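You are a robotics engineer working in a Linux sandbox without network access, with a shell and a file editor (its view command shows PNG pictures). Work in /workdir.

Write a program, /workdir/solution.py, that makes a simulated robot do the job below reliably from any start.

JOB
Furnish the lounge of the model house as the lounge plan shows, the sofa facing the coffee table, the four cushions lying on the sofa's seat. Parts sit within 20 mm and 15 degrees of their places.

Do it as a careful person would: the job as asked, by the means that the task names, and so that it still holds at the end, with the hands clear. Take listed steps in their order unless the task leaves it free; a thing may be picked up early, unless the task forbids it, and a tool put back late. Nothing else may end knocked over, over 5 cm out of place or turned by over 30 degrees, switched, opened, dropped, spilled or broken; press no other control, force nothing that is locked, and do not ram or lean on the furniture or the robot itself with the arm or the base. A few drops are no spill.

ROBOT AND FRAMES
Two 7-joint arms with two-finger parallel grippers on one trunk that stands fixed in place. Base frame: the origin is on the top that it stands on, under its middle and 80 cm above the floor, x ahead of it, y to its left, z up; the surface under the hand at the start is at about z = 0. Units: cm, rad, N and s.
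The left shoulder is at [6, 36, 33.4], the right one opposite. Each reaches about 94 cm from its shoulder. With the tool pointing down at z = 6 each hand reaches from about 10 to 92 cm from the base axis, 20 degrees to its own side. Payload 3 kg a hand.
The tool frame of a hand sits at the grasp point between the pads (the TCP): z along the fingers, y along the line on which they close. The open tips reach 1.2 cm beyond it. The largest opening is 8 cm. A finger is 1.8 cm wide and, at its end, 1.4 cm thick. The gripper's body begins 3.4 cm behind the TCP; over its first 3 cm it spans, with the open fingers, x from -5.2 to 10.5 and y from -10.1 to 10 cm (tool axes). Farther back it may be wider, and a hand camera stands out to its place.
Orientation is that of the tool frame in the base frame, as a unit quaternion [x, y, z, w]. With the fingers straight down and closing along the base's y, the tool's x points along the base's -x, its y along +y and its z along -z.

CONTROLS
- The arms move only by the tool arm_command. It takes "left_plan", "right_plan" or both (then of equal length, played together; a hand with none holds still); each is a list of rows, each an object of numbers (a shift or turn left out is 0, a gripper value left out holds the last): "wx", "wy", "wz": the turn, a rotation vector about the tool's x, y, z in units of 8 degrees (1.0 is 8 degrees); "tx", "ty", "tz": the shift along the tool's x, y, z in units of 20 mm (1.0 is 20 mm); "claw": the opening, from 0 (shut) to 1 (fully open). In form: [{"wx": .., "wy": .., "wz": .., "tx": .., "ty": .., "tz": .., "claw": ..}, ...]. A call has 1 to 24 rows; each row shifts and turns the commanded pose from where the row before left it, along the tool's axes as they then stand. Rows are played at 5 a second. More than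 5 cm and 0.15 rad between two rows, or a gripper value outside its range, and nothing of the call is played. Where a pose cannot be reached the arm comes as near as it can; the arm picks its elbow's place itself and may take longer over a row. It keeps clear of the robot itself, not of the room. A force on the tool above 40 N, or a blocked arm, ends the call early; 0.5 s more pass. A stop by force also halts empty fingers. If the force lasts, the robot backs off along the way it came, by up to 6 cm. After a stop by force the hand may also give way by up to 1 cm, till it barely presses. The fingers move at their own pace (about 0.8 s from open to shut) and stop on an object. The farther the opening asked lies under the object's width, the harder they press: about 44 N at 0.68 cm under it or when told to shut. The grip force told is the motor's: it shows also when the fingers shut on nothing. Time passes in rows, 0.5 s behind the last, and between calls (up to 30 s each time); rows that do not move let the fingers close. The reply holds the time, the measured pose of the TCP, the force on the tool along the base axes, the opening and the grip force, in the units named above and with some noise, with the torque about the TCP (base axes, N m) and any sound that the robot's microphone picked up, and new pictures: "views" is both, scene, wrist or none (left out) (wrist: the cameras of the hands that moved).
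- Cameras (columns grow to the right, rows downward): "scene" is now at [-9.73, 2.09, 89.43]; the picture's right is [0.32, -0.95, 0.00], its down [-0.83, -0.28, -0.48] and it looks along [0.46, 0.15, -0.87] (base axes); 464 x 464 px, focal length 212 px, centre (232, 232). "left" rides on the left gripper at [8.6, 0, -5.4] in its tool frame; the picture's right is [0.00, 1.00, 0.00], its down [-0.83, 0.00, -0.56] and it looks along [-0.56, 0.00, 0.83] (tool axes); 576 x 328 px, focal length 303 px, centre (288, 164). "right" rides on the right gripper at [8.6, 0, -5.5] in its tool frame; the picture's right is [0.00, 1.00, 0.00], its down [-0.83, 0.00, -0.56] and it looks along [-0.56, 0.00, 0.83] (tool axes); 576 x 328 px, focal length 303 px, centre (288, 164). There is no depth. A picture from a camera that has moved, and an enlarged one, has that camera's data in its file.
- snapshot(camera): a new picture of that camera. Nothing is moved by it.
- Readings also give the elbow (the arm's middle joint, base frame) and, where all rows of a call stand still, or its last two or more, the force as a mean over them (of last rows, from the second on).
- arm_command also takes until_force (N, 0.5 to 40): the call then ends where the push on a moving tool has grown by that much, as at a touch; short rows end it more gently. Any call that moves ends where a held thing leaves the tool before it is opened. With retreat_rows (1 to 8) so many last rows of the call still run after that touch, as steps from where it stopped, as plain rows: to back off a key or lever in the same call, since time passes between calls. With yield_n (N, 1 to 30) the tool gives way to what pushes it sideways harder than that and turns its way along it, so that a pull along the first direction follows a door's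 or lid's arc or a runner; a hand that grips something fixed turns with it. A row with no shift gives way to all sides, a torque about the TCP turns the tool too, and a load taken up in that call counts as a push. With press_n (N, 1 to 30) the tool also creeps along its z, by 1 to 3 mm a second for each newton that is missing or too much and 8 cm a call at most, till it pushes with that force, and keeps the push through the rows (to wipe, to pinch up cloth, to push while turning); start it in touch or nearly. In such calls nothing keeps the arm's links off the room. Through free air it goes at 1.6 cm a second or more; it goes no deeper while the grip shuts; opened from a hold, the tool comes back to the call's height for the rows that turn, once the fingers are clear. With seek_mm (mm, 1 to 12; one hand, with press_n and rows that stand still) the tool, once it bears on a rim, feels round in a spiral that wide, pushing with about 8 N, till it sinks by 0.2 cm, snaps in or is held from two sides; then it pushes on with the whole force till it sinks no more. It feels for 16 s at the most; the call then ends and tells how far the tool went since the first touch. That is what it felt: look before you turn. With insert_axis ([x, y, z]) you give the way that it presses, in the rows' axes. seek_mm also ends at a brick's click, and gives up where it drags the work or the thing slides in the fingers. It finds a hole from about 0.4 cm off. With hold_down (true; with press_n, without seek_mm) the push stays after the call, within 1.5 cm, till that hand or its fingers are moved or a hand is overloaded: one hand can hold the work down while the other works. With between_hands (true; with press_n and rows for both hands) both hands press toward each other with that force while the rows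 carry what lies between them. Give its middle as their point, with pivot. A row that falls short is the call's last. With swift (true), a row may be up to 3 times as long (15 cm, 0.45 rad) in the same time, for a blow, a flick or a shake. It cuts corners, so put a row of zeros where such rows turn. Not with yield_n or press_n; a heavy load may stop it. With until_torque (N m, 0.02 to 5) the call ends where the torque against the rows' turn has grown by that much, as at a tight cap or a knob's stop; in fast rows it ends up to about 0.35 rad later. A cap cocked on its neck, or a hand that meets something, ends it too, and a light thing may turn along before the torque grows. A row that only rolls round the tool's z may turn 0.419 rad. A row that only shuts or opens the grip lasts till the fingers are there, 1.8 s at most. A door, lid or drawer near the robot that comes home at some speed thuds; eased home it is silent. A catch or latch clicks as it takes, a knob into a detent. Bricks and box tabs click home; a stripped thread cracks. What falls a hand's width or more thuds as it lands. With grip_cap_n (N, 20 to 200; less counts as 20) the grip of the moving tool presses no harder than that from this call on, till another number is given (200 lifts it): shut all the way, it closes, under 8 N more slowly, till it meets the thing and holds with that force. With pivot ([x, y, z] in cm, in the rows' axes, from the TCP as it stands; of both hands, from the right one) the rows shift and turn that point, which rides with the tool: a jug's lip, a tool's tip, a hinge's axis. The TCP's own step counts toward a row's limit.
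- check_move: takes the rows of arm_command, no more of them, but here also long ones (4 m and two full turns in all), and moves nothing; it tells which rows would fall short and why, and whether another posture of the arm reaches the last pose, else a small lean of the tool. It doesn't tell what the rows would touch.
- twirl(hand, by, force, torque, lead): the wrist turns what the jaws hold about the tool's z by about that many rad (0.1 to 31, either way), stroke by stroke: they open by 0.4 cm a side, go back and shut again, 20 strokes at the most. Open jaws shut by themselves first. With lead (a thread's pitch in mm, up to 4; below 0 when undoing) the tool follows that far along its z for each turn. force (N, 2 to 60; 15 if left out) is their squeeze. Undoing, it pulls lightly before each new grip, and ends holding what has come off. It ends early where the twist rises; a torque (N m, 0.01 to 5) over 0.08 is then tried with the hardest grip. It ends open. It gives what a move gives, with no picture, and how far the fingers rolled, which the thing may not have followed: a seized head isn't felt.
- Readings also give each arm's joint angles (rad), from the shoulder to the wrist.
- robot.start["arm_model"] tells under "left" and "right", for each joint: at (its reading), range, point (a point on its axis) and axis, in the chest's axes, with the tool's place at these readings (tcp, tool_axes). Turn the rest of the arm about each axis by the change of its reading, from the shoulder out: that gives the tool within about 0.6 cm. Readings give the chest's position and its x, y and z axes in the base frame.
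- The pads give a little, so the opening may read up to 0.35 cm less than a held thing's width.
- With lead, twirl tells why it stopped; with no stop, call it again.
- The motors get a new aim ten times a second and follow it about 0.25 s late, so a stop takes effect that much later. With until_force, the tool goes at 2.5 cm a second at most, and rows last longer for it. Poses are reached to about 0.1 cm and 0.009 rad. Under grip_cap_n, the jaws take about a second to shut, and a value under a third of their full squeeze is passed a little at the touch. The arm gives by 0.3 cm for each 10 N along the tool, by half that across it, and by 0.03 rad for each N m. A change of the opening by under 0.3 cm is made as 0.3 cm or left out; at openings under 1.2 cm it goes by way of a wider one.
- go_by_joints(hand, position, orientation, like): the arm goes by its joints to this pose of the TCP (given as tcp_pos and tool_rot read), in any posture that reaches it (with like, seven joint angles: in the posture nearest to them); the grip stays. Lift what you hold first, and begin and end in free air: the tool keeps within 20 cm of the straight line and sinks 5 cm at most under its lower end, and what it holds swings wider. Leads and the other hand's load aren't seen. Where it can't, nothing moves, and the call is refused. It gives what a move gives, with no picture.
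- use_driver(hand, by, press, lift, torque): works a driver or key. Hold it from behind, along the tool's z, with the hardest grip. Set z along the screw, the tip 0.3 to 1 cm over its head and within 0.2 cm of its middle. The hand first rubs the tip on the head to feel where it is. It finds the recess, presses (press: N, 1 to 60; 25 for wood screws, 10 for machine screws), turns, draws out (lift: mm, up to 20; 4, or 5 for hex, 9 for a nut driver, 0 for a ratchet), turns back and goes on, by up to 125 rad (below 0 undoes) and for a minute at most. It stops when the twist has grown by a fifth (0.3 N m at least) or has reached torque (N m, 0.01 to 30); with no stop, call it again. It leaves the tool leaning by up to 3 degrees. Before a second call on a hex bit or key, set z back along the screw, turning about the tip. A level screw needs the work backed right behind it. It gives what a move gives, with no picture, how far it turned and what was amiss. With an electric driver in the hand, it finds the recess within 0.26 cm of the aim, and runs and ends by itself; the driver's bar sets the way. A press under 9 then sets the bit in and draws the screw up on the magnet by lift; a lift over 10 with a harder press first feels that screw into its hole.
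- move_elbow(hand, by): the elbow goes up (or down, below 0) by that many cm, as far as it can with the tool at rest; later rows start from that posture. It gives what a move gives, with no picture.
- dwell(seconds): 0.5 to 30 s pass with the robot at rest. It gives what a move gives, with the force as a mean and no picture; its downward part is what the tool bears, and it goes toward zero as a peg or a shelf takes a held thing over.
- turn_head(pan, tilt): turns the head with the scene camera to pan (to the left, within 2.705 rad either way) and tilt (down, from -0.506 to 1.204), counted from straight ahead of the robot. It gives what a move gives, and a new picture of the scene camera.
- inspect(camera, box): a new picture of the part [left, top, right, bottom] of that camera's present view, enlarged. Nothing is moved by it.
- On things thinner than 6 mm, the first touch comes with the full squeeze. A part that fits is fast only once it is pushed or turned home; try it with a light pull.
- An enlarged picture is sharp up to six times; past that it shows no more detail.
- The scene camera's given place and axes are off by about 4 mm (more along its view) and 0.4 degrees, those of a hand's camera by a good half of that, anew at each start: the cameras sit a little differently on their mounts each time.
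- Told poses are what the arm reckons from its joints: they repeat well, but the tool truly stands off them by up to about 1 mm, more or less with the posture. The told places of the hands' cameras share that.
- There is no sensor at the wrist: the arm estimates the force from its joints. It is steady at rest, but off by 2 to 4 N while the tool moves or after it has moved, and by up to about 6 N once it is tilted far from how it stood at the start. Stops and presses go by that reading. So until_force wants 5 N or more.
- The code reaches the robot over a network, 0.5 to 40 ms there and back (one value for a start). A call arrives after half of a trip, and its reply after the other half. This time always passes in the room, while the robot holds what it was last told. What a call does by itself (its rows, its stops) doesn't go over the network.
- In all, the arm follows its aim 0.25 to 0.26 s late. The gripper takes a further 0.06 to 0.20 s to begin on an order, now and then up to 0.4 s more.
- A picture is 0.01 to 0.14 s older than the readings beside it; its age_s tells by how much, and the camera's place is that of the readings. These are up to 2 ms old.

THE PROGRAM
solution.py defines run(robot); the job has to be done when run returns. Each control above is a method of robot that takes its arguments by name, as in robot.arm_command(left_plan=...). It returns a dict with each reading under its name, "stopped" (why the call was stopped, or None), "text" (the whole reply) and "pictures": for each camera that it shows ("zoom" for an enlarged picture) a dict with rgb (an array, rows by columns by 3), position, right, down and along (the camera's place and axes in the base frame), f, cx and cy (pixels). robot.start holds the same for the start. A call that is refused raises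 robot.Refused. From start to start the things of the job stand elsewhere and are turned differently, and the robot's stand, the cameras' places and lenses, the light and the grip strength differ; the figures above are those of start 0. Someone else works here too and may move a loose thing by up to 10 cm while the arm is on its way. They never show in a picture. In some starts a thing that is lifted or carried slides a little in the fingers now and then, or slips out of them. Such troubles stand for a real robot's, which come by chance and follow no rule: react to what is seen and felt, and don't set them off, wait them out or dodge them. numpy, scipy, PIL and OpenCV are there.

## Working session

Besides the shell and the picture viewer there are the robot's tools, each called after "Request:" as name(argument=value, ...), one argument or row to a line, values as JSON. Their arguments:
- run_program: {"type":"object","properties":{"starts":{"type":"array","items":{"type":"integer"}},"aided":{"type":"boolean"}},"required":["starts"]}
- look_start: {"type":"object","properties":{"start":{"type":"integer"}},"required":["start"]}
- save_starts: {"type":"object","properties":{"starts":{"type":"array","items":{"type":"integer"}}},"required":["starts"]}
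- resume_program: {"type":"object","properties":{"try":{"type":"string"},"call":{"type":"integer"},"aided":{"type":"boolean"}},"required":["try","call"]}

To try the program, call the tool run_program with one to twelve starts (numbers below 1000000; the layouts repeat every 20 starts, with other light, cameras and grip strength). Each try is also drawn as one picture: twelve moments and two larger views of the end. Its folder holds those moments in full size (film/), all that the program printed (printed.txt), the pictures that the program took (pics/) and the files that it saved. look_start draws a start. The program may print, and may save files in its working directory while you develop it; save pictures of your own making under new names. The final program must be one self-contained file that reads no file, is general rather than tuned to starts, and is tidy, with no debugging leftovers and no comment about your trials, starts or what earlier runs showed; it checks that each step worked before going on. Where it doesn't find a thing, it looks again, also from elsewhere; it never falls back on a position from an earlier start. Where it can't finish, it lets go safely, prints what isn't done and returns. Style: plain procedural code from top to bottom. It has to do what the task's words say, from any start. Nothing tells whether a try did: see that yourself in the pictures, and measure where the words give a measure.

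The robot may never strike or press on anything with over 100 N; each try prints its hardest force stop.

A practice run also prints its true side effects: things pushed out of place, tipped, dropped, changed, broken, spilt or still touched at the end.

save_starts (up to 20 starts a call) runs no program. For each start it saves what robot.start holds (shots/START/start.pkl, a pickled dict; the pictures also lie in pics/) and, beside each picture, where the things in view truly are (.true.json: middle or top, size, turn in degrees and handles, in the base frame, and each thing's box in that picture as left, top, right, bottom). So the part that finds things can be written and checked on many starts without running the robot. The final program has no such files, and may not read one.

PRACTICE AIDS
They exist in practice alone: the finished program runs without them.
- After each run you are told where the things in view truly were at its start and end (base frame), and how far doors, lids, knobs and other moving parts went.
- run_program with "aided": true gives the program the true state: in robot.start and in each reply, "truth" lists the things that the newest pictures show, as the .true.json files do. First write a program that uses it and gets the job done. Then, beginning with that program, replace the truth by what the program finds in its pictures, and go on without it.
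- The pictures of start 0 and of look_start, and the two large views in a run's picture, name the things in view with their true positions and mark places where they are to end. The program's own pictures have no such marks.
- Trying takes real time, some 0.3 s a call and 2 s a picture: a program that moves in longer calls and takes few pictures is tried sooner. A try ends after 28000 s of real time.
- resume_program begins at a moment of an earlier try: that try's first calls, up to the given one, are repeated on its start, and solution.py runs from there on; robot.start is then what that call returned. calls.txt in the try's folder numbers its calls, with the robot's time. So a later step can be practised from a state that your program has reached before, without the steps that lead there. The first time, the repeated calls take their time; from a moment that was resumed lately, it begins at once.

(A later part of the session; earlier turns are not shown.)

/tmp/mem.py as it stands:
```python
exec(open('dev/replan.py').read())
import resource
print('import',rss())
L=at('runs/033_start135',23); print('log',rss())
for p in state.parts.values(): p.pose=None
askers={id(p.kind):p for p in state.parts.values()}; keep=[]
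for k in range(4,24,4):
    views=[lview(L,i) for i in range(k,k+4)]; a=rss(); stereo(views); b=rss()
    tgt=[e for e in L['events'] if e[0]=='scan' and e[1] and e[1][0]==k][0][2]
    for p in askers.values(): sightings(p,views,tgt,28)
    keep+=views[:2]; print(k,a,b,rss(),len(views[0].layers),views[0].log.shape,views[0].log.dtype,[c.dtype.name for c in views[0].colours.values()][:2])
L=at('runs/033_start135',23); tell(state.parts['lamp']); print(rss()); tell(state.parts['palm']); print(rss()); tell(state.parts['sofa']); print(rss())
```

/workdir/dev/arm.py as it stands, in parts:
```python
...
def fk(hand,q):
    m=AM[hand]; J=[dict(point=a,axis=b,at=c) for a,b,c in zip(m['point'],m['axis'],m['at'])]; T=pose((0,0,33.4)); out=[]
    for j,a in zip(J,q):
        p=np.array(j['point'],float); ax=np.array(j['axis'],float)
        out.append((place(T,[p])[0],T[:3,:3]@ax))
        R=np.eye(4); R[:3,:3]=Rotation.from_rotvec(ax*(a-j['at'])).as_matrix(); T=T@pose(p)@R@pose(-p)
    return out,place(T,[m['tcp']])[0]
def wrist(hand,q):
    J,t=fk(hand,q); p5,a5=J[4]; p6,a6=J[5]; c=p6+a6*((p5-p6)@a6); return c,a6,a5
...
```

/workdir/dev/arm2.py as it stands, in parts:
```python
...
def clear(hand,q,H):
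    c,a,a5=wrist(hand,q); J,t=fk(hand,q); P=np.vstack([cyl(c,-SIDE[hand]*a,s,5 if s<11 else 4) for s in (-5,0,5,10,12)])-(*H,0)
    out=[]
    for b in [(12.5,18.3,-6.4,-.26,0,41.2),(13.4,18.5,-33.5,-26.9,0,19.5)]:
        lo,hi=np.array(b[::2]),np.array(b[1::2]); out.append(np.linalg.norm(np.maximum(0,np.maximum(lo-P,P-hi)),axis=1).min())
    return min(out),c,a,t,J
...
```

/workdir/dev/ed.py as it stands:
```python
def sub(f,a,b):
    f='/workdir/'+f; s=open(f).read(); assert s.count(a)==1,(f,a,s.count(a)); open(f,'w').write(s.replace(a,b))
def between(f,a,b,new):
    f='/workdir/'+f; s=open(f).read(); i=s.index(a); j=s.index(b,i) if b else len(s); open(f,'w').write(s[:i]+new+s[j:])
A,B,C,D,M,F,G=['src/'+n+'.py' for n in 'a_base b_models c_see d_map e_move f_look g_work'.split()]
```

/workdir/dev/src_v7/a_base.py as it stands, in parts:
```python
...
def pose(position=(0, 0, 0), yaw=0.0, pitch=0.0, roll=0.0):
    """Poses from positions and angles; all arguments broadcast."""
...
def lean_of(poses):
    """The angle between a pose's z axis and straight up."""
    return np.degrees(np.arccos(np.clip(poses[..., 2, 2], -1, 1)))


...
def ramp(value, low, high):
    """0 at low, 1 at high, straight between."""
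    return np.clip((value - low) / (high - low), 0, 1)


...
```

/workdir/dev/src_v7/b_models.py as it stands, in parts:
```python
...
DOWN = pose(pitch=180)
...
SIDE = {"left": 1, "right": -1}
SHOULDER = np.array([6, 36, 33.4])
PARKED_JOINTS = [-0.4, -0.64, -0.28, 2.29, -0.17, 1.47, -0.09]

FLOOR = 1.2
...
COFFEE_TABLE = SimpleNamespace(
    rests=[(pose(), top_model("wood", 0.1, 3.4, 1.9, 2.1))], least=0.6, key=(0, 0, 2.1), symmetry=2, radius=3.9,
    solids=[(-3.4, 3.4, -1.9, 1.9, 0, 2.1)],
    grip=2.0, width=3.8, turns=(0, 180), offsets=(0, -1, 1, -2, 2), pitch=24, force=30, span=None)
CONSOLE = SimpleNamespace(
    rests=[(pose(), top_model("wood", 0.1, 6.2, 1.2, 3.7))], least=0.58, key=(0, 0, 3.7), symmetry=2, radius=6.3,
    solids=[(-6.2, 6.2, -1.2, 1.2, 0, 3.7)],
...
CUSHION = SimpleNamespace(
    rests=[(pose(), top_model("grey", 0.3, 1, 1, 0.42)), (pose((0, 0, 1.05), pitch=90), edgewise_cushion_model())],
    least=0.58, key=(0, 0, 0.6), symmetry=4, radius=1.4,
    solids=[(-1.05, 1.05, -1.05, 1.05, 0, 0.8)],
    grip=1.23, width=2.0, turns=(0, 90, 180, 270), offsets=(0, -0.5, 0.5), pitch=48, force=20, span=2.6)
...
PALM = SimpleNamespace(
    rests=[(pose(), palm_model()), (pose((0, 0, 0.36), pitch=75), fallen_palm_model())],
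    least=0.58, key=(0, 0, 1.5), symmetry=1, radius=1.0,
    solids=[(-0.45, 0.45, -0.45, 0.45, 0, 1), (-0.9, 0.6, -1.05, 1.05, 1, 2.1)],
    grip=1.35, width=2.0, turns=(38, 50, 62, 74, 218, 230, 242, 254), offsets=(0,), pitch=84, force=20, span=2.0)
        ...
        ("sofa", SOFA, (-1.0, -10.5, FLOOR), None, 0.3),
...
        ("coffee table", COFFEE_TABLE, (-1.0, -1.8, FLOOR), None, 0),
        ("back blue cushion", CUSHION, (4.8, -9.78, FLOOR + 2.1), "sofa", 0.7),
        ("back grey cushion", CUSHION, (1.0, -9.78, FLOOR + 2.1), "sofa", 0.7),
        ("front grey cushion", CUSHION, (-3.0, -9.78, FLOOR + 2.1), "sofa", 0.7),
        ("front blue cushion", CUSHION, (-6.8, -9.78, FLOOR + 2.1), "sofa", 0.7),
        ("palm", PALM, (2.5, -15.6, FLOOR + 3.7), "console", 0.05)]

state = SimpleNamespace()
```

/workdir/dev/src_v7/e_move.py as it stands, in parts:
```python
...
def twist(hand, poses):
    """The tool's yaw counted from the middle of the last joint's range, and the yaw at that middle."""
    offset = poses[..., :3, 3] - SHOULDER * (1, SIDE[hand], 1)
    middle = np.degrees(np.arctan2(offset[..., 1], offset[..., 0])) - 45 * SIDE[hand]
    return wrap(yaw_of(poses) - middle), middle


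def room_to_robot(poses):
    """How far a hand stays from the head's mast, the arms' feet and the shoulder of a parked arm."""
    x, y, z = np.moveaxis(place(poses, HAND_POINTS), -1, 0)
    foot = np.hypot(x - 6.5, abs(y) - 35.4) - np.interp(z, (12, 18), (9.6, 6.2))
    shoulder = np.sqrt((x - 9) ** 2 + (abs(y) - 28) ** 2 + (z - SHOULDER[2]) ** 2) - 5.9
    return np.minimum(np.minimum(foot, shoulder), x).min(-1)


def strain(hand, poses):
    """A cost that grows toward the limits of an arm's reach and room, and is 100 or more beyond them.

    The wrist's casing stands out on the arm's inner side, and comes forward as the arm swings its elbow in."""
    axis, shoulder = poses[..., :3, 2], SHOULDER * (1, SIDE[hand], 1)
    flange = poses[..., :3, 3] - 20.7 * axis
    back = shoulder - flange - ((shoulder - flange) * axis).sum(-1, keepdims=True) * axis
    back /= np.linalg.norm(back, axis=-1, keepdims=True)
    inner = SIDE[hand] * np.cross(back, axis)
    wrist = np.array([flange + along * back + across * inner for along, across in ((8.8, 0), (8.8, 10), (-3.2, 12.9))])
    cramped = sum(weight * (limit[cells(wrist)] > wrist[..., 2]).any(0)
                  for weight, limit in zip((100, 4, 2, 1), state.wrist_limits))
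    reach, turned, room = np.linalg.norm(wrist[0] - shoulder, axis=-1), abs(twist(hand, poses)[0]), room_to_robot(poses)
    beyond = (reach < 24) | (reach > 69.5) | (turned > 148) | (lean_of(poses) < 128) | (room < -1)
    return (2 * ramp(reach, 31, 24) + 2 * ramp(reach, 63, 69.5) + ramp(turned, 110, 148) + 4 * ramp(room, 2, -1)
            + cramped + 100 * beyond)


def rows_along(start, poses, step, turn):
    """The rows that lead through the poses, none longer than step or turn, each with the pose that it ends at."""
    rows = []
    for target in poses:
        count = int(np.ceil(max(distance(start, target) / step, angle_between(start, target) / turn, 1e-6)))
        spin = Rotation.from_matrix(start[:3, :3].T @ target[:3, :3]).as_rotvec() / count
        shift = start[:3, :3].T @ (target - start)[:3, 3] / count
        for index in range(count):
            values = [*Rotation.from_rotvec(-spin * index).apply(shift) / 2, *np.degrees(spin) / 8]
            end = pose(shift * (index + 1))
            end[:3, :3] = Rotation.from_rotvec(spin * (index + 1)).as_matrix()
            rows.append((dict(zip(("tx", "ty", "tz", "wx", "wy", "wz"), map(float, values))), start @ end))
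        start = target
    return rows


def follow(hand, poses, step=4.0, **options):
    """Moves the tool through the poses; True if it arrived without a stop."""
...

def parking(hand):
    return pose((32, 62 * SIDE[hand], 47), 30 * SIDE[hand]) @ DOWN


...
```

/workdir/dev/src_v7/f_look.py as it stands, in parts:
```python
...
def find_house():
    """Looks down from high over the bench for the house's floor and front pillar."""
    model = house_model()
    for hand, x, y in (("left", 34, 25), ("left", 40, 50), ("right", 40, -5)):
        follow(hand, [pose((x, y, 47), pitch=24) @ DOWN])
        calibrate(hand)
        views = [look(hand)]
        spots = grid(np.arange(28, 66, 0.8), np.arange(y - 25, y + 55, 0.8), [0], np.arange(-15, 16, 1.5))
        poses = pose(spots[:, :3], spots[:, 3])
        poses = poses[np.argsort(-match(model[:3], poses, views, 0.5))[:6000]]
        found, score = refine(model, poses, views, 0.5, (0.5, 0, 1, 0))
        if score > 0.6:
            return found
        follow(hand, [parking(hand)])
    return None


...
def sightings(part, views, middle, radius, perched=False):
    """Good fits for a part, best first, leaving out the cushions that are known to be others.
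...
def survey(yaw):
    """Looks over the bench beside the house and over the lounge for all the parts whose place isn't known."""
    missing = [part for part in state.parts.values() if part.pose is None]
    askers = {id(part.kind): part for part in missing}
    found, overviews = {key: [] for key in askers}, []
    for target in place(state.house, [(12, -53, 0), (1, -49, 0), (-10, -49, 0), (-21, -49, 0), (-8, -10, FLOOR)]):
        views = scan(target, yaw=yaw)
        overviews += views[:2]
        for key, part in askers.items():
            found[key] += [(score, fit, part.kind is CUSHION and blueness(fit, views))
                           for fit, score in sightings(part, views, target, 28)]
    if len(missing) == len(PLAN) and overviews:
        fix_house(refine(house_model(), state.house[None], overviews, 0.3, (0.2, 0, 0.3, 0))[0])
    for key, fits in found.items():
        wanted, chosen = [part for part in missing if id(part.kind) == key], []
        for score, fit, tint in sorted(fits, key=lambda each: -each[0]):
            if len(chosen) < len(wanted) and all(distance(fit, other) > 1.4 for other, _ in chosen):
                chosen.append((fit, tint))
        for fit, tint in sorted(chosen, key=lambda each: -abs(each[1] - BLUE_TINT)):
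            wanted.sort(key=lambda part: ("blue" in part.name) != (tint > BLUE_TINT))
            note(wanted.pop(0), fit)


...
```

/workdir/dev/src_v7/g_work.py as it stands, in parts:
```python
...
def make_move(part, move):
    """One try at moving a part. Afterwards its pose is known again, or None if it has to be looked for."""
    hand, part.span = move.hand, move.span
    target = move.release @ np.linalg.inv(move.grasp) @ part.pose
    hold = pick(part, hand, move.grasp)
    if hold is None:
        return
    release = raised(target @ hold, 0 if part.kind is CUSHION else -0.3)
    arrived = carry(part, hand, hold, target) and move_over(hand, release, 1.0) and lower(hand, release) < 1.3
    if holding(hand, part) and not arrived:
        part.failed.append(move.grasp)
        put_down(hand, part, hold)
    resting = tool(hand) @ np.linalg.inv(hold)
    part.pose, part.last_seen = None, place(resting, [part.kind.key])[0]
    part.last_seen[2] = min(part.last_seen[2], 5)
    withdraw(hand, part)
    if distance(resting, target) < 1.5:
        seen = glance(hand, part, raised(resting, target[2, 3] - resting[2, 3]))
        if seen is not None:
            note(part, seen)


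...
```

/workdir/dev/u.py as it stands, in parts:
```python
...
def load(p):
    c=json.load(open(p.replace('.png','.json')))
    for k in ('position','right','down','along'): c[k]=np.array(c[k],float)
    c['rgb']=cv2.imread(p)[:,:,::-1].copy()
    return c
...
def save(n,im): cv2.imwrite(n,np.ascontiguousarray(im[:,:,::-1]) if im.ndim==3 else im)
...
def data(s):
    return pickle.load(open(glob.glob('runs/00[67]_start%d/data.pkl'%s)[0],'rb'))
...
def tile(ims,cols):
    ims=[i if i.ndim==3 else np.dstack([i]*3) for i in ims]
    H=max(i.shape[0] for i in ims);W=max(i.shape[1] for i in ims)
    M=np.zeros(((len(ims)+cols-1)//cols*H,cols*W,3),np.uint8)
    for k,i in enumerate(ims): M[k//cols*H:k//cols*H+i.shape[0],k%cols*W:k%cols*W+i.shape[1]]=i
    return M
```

```bash
cd /workdir && python3 - <<'EOF'
exec(open('dev/ed.py').read())
sub(F,"        overviews += views[:2]\n","")
sub(F,'''                           for fit, score in sightings(part, views, target, 28)]
''','''                           for fit, score in sightings(part, views, target, 28)]
        overviews += views[:1]
        for view in views:
            view.layers.clear()
''')
between(M,"    reach, turned, room = ","def rows_along",'''    reach = np.linalg.norm(wrist[0] - shoulder, axis=-1)
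    forearm = np.arccos(np.clip((reach ** 2 + FOREARM ** 2 - UPPER_ARM ** 2) / (2 * reach * FOREARM), -1, 1))
    bend = np.degrees(np.arccos(((wrist[0] - shoulder) * axis).sum(-1) / reach) - forearm) - 12
    turned, room = abs(twist(hand, poses)[0]), room_to_robot(poses)
    beyond = (reach < 24) | (reach > 69.5) | (turned > 148) | (lean_of(poses) < 128) | (room < -1)
    return (2 * ramp(reach, 31, 24) + 2 * ramp(reach, 63, 69.5) + 3 * ramp(bend, 2, -10) + ramp(turned, 110, 148)
            + 4 * ramp(room, 2, -1) + cramped + 100 * beyond)


''')
sub(M,'''    The wrist's casing stands out on the arm's inner side, and comes forward as the arm swings its elbow in."""''',
'''    The wrist's casing stands out on the arm's inner side, and comes forward as the arm swings its elbow in.
    A wrist with no bend left in it may spin round into its stops."""''')
sub(B,"SHOULDER = np.array([6, 36, 33.4])\n","SHOULDER, UPPER_ARM, FOREARM = np.array([6, 36, 33.4]), 32.7, 39.3\n")
sub(M,'''def parking(hand):
    return pose((32, 62 * SIDE[hand], 47), 30 * SIDE[hand]) @ DOWN
''','''def parking(hand, height=60):
    """A pose out of the way, by default so high that the wrist can swing round without meeting the chimney."""
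    return pose((32, 62 * SIDE[hand], height), 30 * SIDE[hand]) @ DOWN
''')
sub(G,"        follow(hand, [parking(hand)])\n","        follow(hand, [parking(hand, 47)])\n")
sub(G,"0 if part.kind is CUSHION else -0.3)","0.12 if part.kind is CUSHION else -0.3)")
between(B,'        ("console", CONSOLE','        ("palm", PALM','''        ("back blue cushion", CUSHION, (4.8, -9.78, FLOOR + 2.1), "sofa", 0.7),
        ("back grey cushion", CUSHION, (1.0, -9.78, FLOOR + 2.1), "sofa", 0.7),
        ("front grey cushion", CUSHION, (-3.0, -9.78, FLOOR + 2.1), "sofa", 0.7),
        ("front blue cushion", CUSHION, (-6.8, -9.78, FLOOR + 2.1), "sofa", 0.7),
        ("coffee table", COFFEE_TABLE, (-1.0, -1.8, FLOOR), None, 0),
        ("console", CONSOLE, (-1.0, -15.55, FLOOR), "sofa", -1.2),
''')
EOF
cat > /tmp/t6.py <<'EOF'
__name__='x'
exec(open('dev/arm.py').read())
from scipy.optimize import least_squares
P=np.array(PARKED_JOINTS); J0,t0=fk('left',P)
def res(q):
    J,t=fk('left',q); return np.r_[t-t0-(0,0,13),50*(J[6][1]-J0[6][1]),.5*(q-P),3*(q[2]-P[2])]
q=least_squares(res,P).x; print(q.round(2),fk('left',q)[1].round(1),fk('left',q)[0][3][0].round(1),J0[3][0].round(1))
D=pickle.load(open('runs/011_start0/data.pkl','rb')); print([k for k in D if 'cons' in str(k)])
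ims=[np.ascontiguousarray(D['console%d'%k][0]['rgb']) for k in (0,2,4,6)]
save('v/a.png',tile([cv2.resize(i,(576,328)) for i in ims],2))
EOF
python3 /tmp/t6.py; python3 /tmp/mem.py | tail -9 | cut -c1-90; ls runs/016_start2 runs/016_start3
```

```text
[-0.35 -0.54 -0.28  1.87 -0.15  1.78 -0.09] [32.  61.8 60.2] [-3.6 34.9 64.6] [-6.4 33.2 63.5]
['console0', 'console2', 'console4', 'console6']
12 (320, 320) (331, 331) (335, 335) 19 (328, 576, 3) float32 ['float32', 'float32']
16 (371, 371) (377, 377) (386, 386) 19 (328, 576, 3) float32 ['float32', 'float32']
20 (422, 421) (437, 437) (437, 437) 17 (328, 576, 3) float32 ['float32', 'float32']
lamp [ 45.7 -31.7   0. ] [0.9, 2.7, 4.8] ('right', array([ 45.7, -31.7,   7.2]), 125, 12, 
(467, 467)
palm [ 31.6 -20.4   0.1] [24.1, 27.5, 9.9] ('left', array([ 31.6, -20.5,   1.4]), -90, 0, 
(467, 467)
sofa [30.  28.   1.3] [0.7, 0.8, 4.3] ('right', array([30. , 28. ,  3.2]), 90, 0, array([4
(467, 467)
runs/016_start2:
calls.txt
film
film.png
log.pkl
log.txt
pics
printed.txt
solution.py

runs/016_start3:
calls.txt
film
film.png
log.pkl
log.txt
pics
printed.txt
solution.py
```

View /workdir/v/a.png

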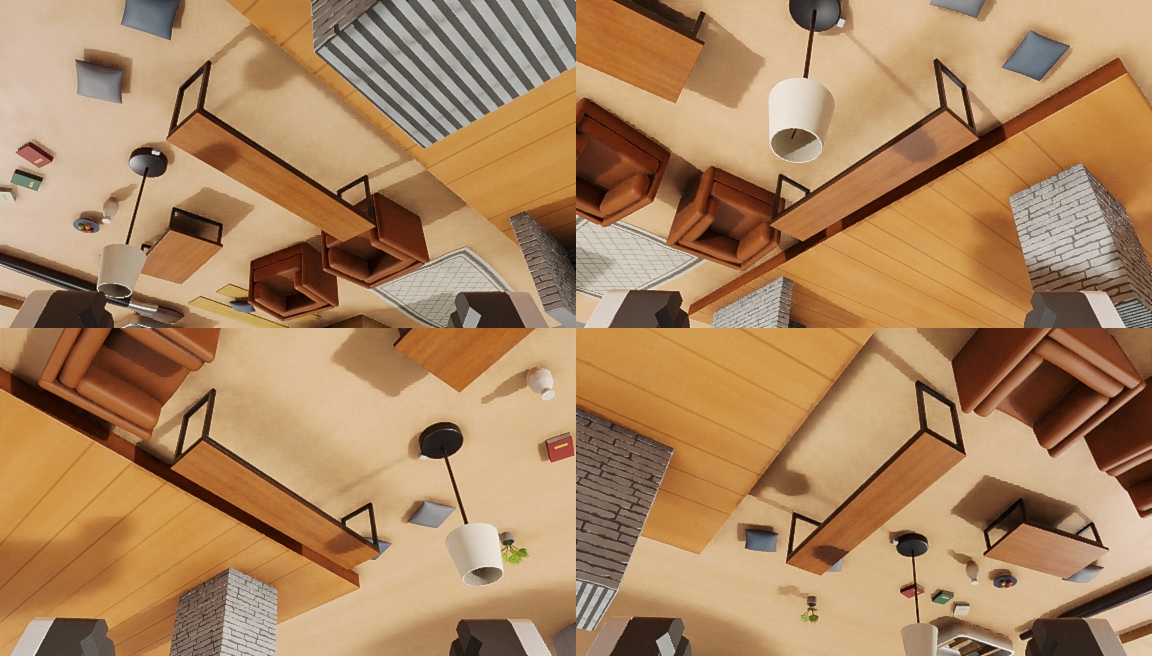

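```bash
cd /workdir && wc -l src/*.py && cat src/a_base.py src/b_models.py
```

```text
   90 src/a_base.py
  162 src/b_models.py
  170 src/c_see.py
   69 src/d_map.py
  169 src/e_move.py
  194 src/f_look.py
  278 src/g_work.py
 1132 total
"""Furnishes the lounge of the model house as the lounge plan shows.

Lengths are in cm and angles in degrees. A pose is a 4 x 4 matrix in the robot's base frame.
"""
from types import SimpleNamespace

import cv2
import numpy as np
from scipy.ndimage import maximum_filter1d
from scipy.spatial import cKDTree
from scipy.spatial.transform import Rotation


# ---------------------------------------------------------------- geometry

def pose(position=(0, 0, 0), yaw=0.0, pitch=0.0, roll=0.0):
    """Poses from positions and angles; all arguments broadcast."""
    position = np.asarray(position, float)
    yaw, pitch, roll, _ = np.broadcast_arrays(yaw, pitch, roll, position[..., 0])
    angles = np.radians(np.stack([yaw, pitch, roll], -1).reshape(-1, 3))
    result = np.tile(np.eye(4), yaw.shape + (1, 1))
    result[..., :3, :3] = Rotation.from_euler("ZYX", angles).as_matrix().reshape(yaw.shape + (3, 3))
    result[..., :3, 3] = position
    return result


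def place(poses, points):
    """The points of a body at each of its poses."""
    return np.asarray(points, float) @ np.swapaxes(poses[..., :3, :3], -1, -2) + poses[..., None, :3, 3]


def raised(poses, height):
    return pose(np.multiply.outer(height, (0, 0, 1))) @ poses


def wrap(angle, period=360):
    return (angle + period / 2) % period - period / 2


def yaw_of(poses):
    return np.degrees(np.arctan2(-poses[..., 0, 1], poses[..., 1, 1]))


def lean_of(poses):
    """The angle between a pose's z axis and straight up."""
    return np.degrees(np.arccos(np.clip(poses[..., 2, 2], -1, 1)))


def distance(a, b):
    return np.linalg.norm(a[..., :3, 3] - b[..., :3, 3], axis=-1)


def angle_between(a, b):
    return np.degrees(np.arccos(np.clip(((a[..., :3, :3] * b[..., :3, :3]).sum((-1, -2)) - 1) / 2, -1, 1)))


def ramp(value, low, high):
    """0 at low, 1 at high, straight between."""
    return np.clip((value - low) / (high - low), 0, 1)


def grid(*axes):
    return np.stack(np.meshgrid(*axes, indexing="ij"), -1).reshape(-1, len(axes)).astype(float)


def corners(box):
    """Boxes are given as (x0, x1, y0, y1, z0, z1)."""
    return grid(*np.reshape(box, (3, 2)))


def fill(boxes, spacing):
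    return np.vstack([grid(*[np.linspace(low, high, int(np.ceil((high - low) / spacing)) + 1)
                             for low, high in np.reshape(box, (3, 2))]) for box in boxes])


def edges(chain, count):
    """Samples (point, direction) along a chain of straight edges, count to each."""
    chain, share = np.array(chain, float), (np.arange(count)[:, None] + 0.5) / count
    return np.vstack([np.hstack([a + share * (b - a), np.tile((b - a) / np.linalg.norm(b - a), (count, 1))])
                      for a, b in zip(chain, chain[1:])])


def rectangle(x0, x1, y0, y1, z, count):
    return edges([(x0, y0, z), (x1, y0, z), (x1, y1, z), (x0, y1, z), (x0, y0, z)], count)


def circle(radius, z, count):
    angle = np.linspace(0, 2 * np.pi, count, endpoint=False)
    cos, sin = np.cos(angle), np.sin(angle)
    return np.stack([radius * cos, radius * sin, np.full(count, z), -sin, cos, np.zeros(count)], 1)


# ---------------------------------------------------------------- the shapes of the hand, the house and the parts
# A model is what a camera sees of a thing: a list of features (colour class or None for edges, weight, samples).
# Solids are the boxes that it fills. A thing's frame lies under its middle, with x along a part's length.

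def finger_model():
    lines = np.vstack([edges([(0.9, 4.05, 0.93), (0.9, 4.85, 0.93)], 8),
                       edges([(0.9, 4.95, 0.8), (0.9, 4.95, -0.5)], 8),
                       edges([(0.9, 4.8, -0.62), (0.9, 4.3, -1.14)], 4),
                       edges([(0.9, 5.45, 0.8), (0.9, 5.45, -0.5)], 4)])
    pad = fill([(0.9, 0.9, 3.9, 4.7, -0.5, 0.7)], 0.4)
    return [("dark", 0.3, np.vstack([pad, pad * [1, -1, 1]])),
            (None, 0.7, np.vstack([lines, lines * [1, -1, 1, 1, -1, 1]]))]


def finger_solids(opening):
    return [(-half, half, *sorted((side * opening / 2, side * (opening / 2 + thick))), back, front)
            for side in (1, -1)
            for half, thick, back, front in ((0.9, 1.4, -0.7, 1.2), (1.1, 2.0, -1.7, -0.7), (1.3, 2.7, -3.4, -1.7))]


def house_model():
    return [("wood", 0.3, fill([(-19.3, -19.3, -35, 10, 1.2, 1.2), (-19, 4, -35.3, -35.3, 1.2, 1.2)], 2)),
            ("not wood", 0.15, fill([(-22.5, -22.5, -35, 10, 0, 0)], 2)),
            ("grey", 0.15, fill([(-15.2, -11.7, -30.8, -25.9, 9.1, 9.1)], 1.2)),
            (None, 0.4, edges([(-20, 10, 1.2), (-20, -36, 1.2), (10, -36, 1.2)], 24)),
            (None, 0.15, rectangle(-15.74, -11.15, -31.3, -25.4, 9.1, 6))]


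def sofa_model():
    arms = [np.vstack([edges([(x, 2.6, 3.7), (x, -2.2, 3.7)], 5) for x in (9.65 * side, 9.25 * side)])
            for side in (1, -1)]
    seams = np.vstack([edges([(0, 2.6, 2.1), (0, -1.2, 2.1)], 8), edges([(0, -1.7, 3.75), (0, -2.8, 3.75)], 3)])
    back = np.vstack([edges([(-8, y, 3.7), (8, y, 3.7)], 8) for y in (-1.6, -2.3, -2.85)])
    return [("grey", 0.3, fill([(-9, 9, -2.3, 2.3, 3, 3)], 2.3)), (None, 0.15, arms[0]), (None, 0.15, arms[1]),
            (None, 0.12, seams), (None, 0.2, back), (None, 0.08, edges([(-8, 2.8, 2), (8, 2.8, 2)], 8))]


def top_model(colour, weight, x, y, z):
    """A level rectangle of one colour, reaching x and y to either side."""
    return [(colour, weight, grid(np.linspace(0.3 - x, x - 0.3, 5), np.linspace(0.3 - y, y - 0.3, 3), [z]))] + [
        (None, 0.2, side) for side in np.split(rectangle(-x, x, -y, y, z, 9), 4)]


def edgewise_cushion_model():
    lens = [(0, -1, 0.4), (0, -0.6, 0.68), (0, 0, 0.79), (0, 0.6, 0.68), (0, 1, 0.4)]
    return [("grey", 0.3, fill([(0, 0, -0.6, 0.6, 0.3, 0.5)], 0.3)), (None, 0.2, edges(lens, 3)),
            (None, 0.2, edges(np.multiply(lens, (1, 1, -1)) + (0, 0, 0.8), 3)),
            ("not grey", 0.15, grid([0], (-0.8, 0, 0.8), (-0.4, 1.2))),
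            ("not grey", 0.15, grid([0], (-1.4, 1.4), (0.3, 0.5)))]


def lamp_model():
    return [("dark", 0.2, np.vstack([circle(0.75, 0.5, 10), circle(0.35, 0.5, 5)])),
            ("not dark", 0.1, circle(1.8, 0, 12)),
            ("white", 0.04, fill([(-1.33, -1.17, 0.19, 0.35, 0.45, 0.45)], 0.2)),
            (None, 0.03, rectangle(-1.42, -1.05, 0.08, 0.46, 0.5, 2)),
            (None, 0.25, circle(1.05, 0.42, 20)), (None, 0.25, circle(0.77, 8.33, 16)),
            (None, 0.13, circle(1.1, 6.4, 16))]


def fallen_lamp_model():
    return [("dark", 0.15, grid([-0.3], np.linspace(-0.8, 0.8, 5), [0.25])),
            ("not dark", 0.15, grid([0], (-0.6, 0.6), np.linspace(1.5, 5.5, 5))),
            ("not dark", 0.08, grid([0], (-1.6, 1.6), [0.25])),
            ("pale", 0.15, grid([-0.6], (-0.5, 0, 0.5), (6.8, 7.4, 8))),
            (None, 0.2, edges([(0, 0, 1), (0, 0, 6)], 15)),
            (None, 0.12, np.vstack([circle(1.05, z, 16)[5:12] for z in (0, 0.48)])),
            (None, 0.1, np.vstack([edges([(0, 1.1 * side, 6.4), (0, 0.77 * side, 8.33)], 6) for side in (1, -1)])),
            (None, 0.1, np.vstack([circle(1.1, 6.4, 16)[5:12], circle(0.77, 8.33, 16)[5:12]]))]


def palm_model():
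    blade = np.vstack([circle(0.3, 0, 8), circle(0.12, 0, 3)])[:, [2, 0, 1]]
    stems = ((-3, 0.3, 1.62, 10), (69, 0.7, 1.37, 45), (143, 0.5, 1.52, 30), (217, 0.62, 1.6, 40),
             (283, 0.66, 1.53, 43))
    leaves = [place(pose(yaw=turn) @ pose((out, 0, z), pitch=lean), blade) for turn, out, z, lean in stems]
    return [("leaf", 0.55, np.vstack(leaves)), ("not leaf", 0.3, circle(1.6, 1.5, 12)),
            ("dark", 0.07, circle(0.2, 0.55, 6)), (None, 0.08, circle(0.4, 0.6, 12))]


def fallen_palm_model():
    sides = np.vstack([edges([(0, 0.33 * side, 0), (0, 0.42 * side, 0.6)], 4) for side in (1, -1)])
    return [("leaf", 0.4, grid([0], (-0.55, 0, 0.55), (1.25, 1.5, 1.75))),
            ("not leaf", 0.2, circle(1.5, 0, 12)[:, [2, 0, 1]] + (0, 0, 1.4)),
            ("grey", 0.25, grid([-0.25], (-0.18, 0, 0.18), (0.15, 0.4))),
            (None, 0.15, np.vstack([sides, circle(0.33, 0, 12)[4:9]]))]


DOWN = pose(pitch=180)
HAND = [(-2.3, 2.3, -10.3, 10.3, -11, -3.4), (-5.4, -2, -2, 2, -9, -4.3), (2, 11, -2.3, 2.3, -11, -4.8),
        (-5.5, 5.5, -5.5, 5.5, -26, -11)]
HAND_POINTS = np.vstack([fill(HAND[:3], 5)] + [circle(5.5, z, 8)[:, :3] for z in (-12, -20, -28)])
HAND_UNDERSIDE = fill([face for x0, x1, y0, y1, z0, z1 in HAND
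                       for face in ((x0, x1, y0, y1, z1, z1), (x0, x0, y0, y1, z0, z1), (x1, x1, y0, y1, z0, z1))], 1.2)
PICK_GAP, RELEASE_GAP = 0.9, 0.55
BLUE_TINT = 0.085
SIDE = {"left": 1, "right": -1}
SHOULDER, UPPER_ARM, FOREARM = np.array([6, 36, 33.4]), 32.7, 39.3
PARKED_JOINTS = [-0.4, -0.64, -0.28, 2.29, -0.17, 1.47, -0.09]

FLOOR = 1.2
HOUSE_SOLIDS = [(-20, 20, -36, 36, 0, FLOOR),
                (9.95, 17, -6.7, 0.1, 0, 2.9), (10.33, 17, -14.1, 7.35, 0, 2.9),  # hearth
                (11.2, 17, -6.5, -0.2, 0, 7), (12.5, 18.5, -12.2, 5.5, 0, 13.5),  # mantle, fireplace
                (12.5, 18.3, -6.4, -0.26, 0, 41.2),  # chimney
                (16.1, 17.1, -34, 34, 0, 7), (6, 17, -34.5, -33, 0, 7), (6, 17, 33, 34.5, 0, 7),  # walls
                (13.4, 18.5, -33.5, -26.9, 0, 19.5), (13.4, 18.5, 24, 33.5, 0, 19.5),  # back pillars
                (-15.74, -11.15, -31.3, -25.4, 0, 9.1),  # front pillar
                (-10, 5.6, 13, 24, 0, 5.7),  # dining set
                (-15, 60, -150, -80, 0, 30), (-25, 60, 50, 150, 0, 42), (27, 60, -80, 50, 0, 42)]  # the workshop

# The kinds of part.
#   rests: the ways it stands or lies, each with its model     least: the score that a close look must reach
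#   key: the point that the camera aims at                     symmetry: how many turns about z look alike
#   grip: the height of the grasp point                        turns, offsets, pitch: the grasps allowed
#   force: the limit of the grip in N                          span: its width when taken askew, if it can be
# The palm is taken across its narrow side, where its leaves don't tip it.
ROUND = range(0, 360, 15)
SOFA = SimpleNamespace(
    rests=[(pose(), sofa_model())], least=0.68, key=(0, 0, 3), symmetry=1, radius=10.1,
    solids=[(-9.7, 9.7, -2.9, 2.9, 0, 2.1), (-9.7, 9.7, -2.9, -1.6, 0, 3.9),
            (-9.7, -8.3, -2.9, 2.9, 0, 3.9), (8.3, 9.7, -2.9, 2.9, 0, 3.9)],
    grip=1.9, width=5.8, turns=(0, 180), offsets=(0, -2, 2, -4, 4), pitch=24, force=40, span=None)
COFFEE_TABLE = SimpleNamespace(
    rests=[(pose(), top_model("wood", 0.1, 3.4, 1.9, 2.1))], least=0.6, key=(0, 0, 2.1), symmetry=2, radius=3.9,
    solids=[(-3.4, 3.4, -1.9, 1.9, 0, 2.1)],
    grip=2.0, width=3.8, turns=(0, 180), offsets=(0, -1, 1, -2, 2), pitch=24, force=30, span=None)
CONSOLE = SimpleNamespace(
    rests=[(pose(), top_model("wood", 0.1, 6.2, 1.2, 3.7))], least=0.58, key=(0, 0, 3.7), symmetry=2, radius=6.3,
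    solids=[(-6.2, 6.2, -1.2, 1.2, 0, 3.7)],
    grip=3.6, width=2.4, turns=(0, 180), offsets=(0, -1, 1, -2, 2, -3.5, 3.5, -4.8, 4.8), pitch=36, force=30, span=None)
CUSHION = SimpleNamespace(
    rests=[(pose(), top_model("grey", 0.3, 1, 1, 0.42)), (pose((0, 0, 1.05), pitch=90), edgewise_cushion_model())],
    least=0.58, key=(0, 0, 0.6), symmetry=4, radius=1.4,
    solids=[(-1.05, 1.05, -1.05, 1.05, 0, 0.8)],
    grip=1.23, width=2.0, turns=(0, 90, 180, 270), offsets=(0, -0.5, 0.5), pitch=48, force=20, span=2.6)
LAMP = SimpleNamespace(
    rests=[(pose(), lamp_model()), (pose((0, 0, 1.1), pitch=90), fallen_lamp_model())],
    least=0.55, key=(0, 0, 3.5), symmetry=1, radius=1.1,
    solids=[(-1.45, 1.05, -1.05, 1.05, 0, 0.5), (-0.2, 0.2, -0.2, 0.2, 0, 7), (-1.1, 1.1, -1.1, 1.1, 6.3, 8.35)],
    grip=7.2, width=2.15, turns=ROUND, offsets=(0,), pitch=84, force=20, span=None)
PALM = SimpleNamespace(
    rests=[(pose(), palm_model()), (pose((0, 0, 0.36), pitch=75), fallen_palm_model())],
    least=0.58, key=(0, 0, 1.5), symmetry=1, radius=1.0,
    solids=[(-0.45, 0.45, -0.45, 0.45, 0, 1), (-0.9, 0.6, -1.05, 1.05, 1, 2.1)],
    grip=1.35, width=2.0, turns=(38, 50, 62, 74, 218, 230, 242, 254), offsets=(0,), pitch=84, force=20, span=2.0)

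# The lounge plan in the house's frame, in the order of work: name, kind, spot, the part that it stands on or against,
# and how far toward the coffee table it is shifted, counted from that part, to leave room for a finger.
PLAN = [("lamp", LAMP, (9.25, -16.8, FLOOR), None, 0),
        ("sofa", SOFA, (-1.0, -10.5, FLOOR), None, 0.3),
        ("back blue cushion", CUSHION, (4.8, -9.78, FLOOR + 2.1), "sofa", 0.7),
        ("back grey cushion", CUSHION, (1.0, -9.78, FLOOR + 2.1), "sofa", 0.7),
        ("front grey cushion", CUSHION, (-3.0, -9.78, FLOOR + 2.1), "sofa", 0.7),
        ("front blue cushion", CUSHION, (-6.8, -9.78, FLOOR + 2.1), "sofa", 0.7),
        ("coffee table", COFFEE_TABLE, (-1.0, -1.8, FLOOR), None, 0),
        ("console", CONSOLE, (-1.0, -15.55, FLOOR), "sofa", -1.2),
        ("palm", PALM, (2.5, -15.6, FLOOR + 3.7), "console", 0.05)]

state = SimpleNamespace()
```

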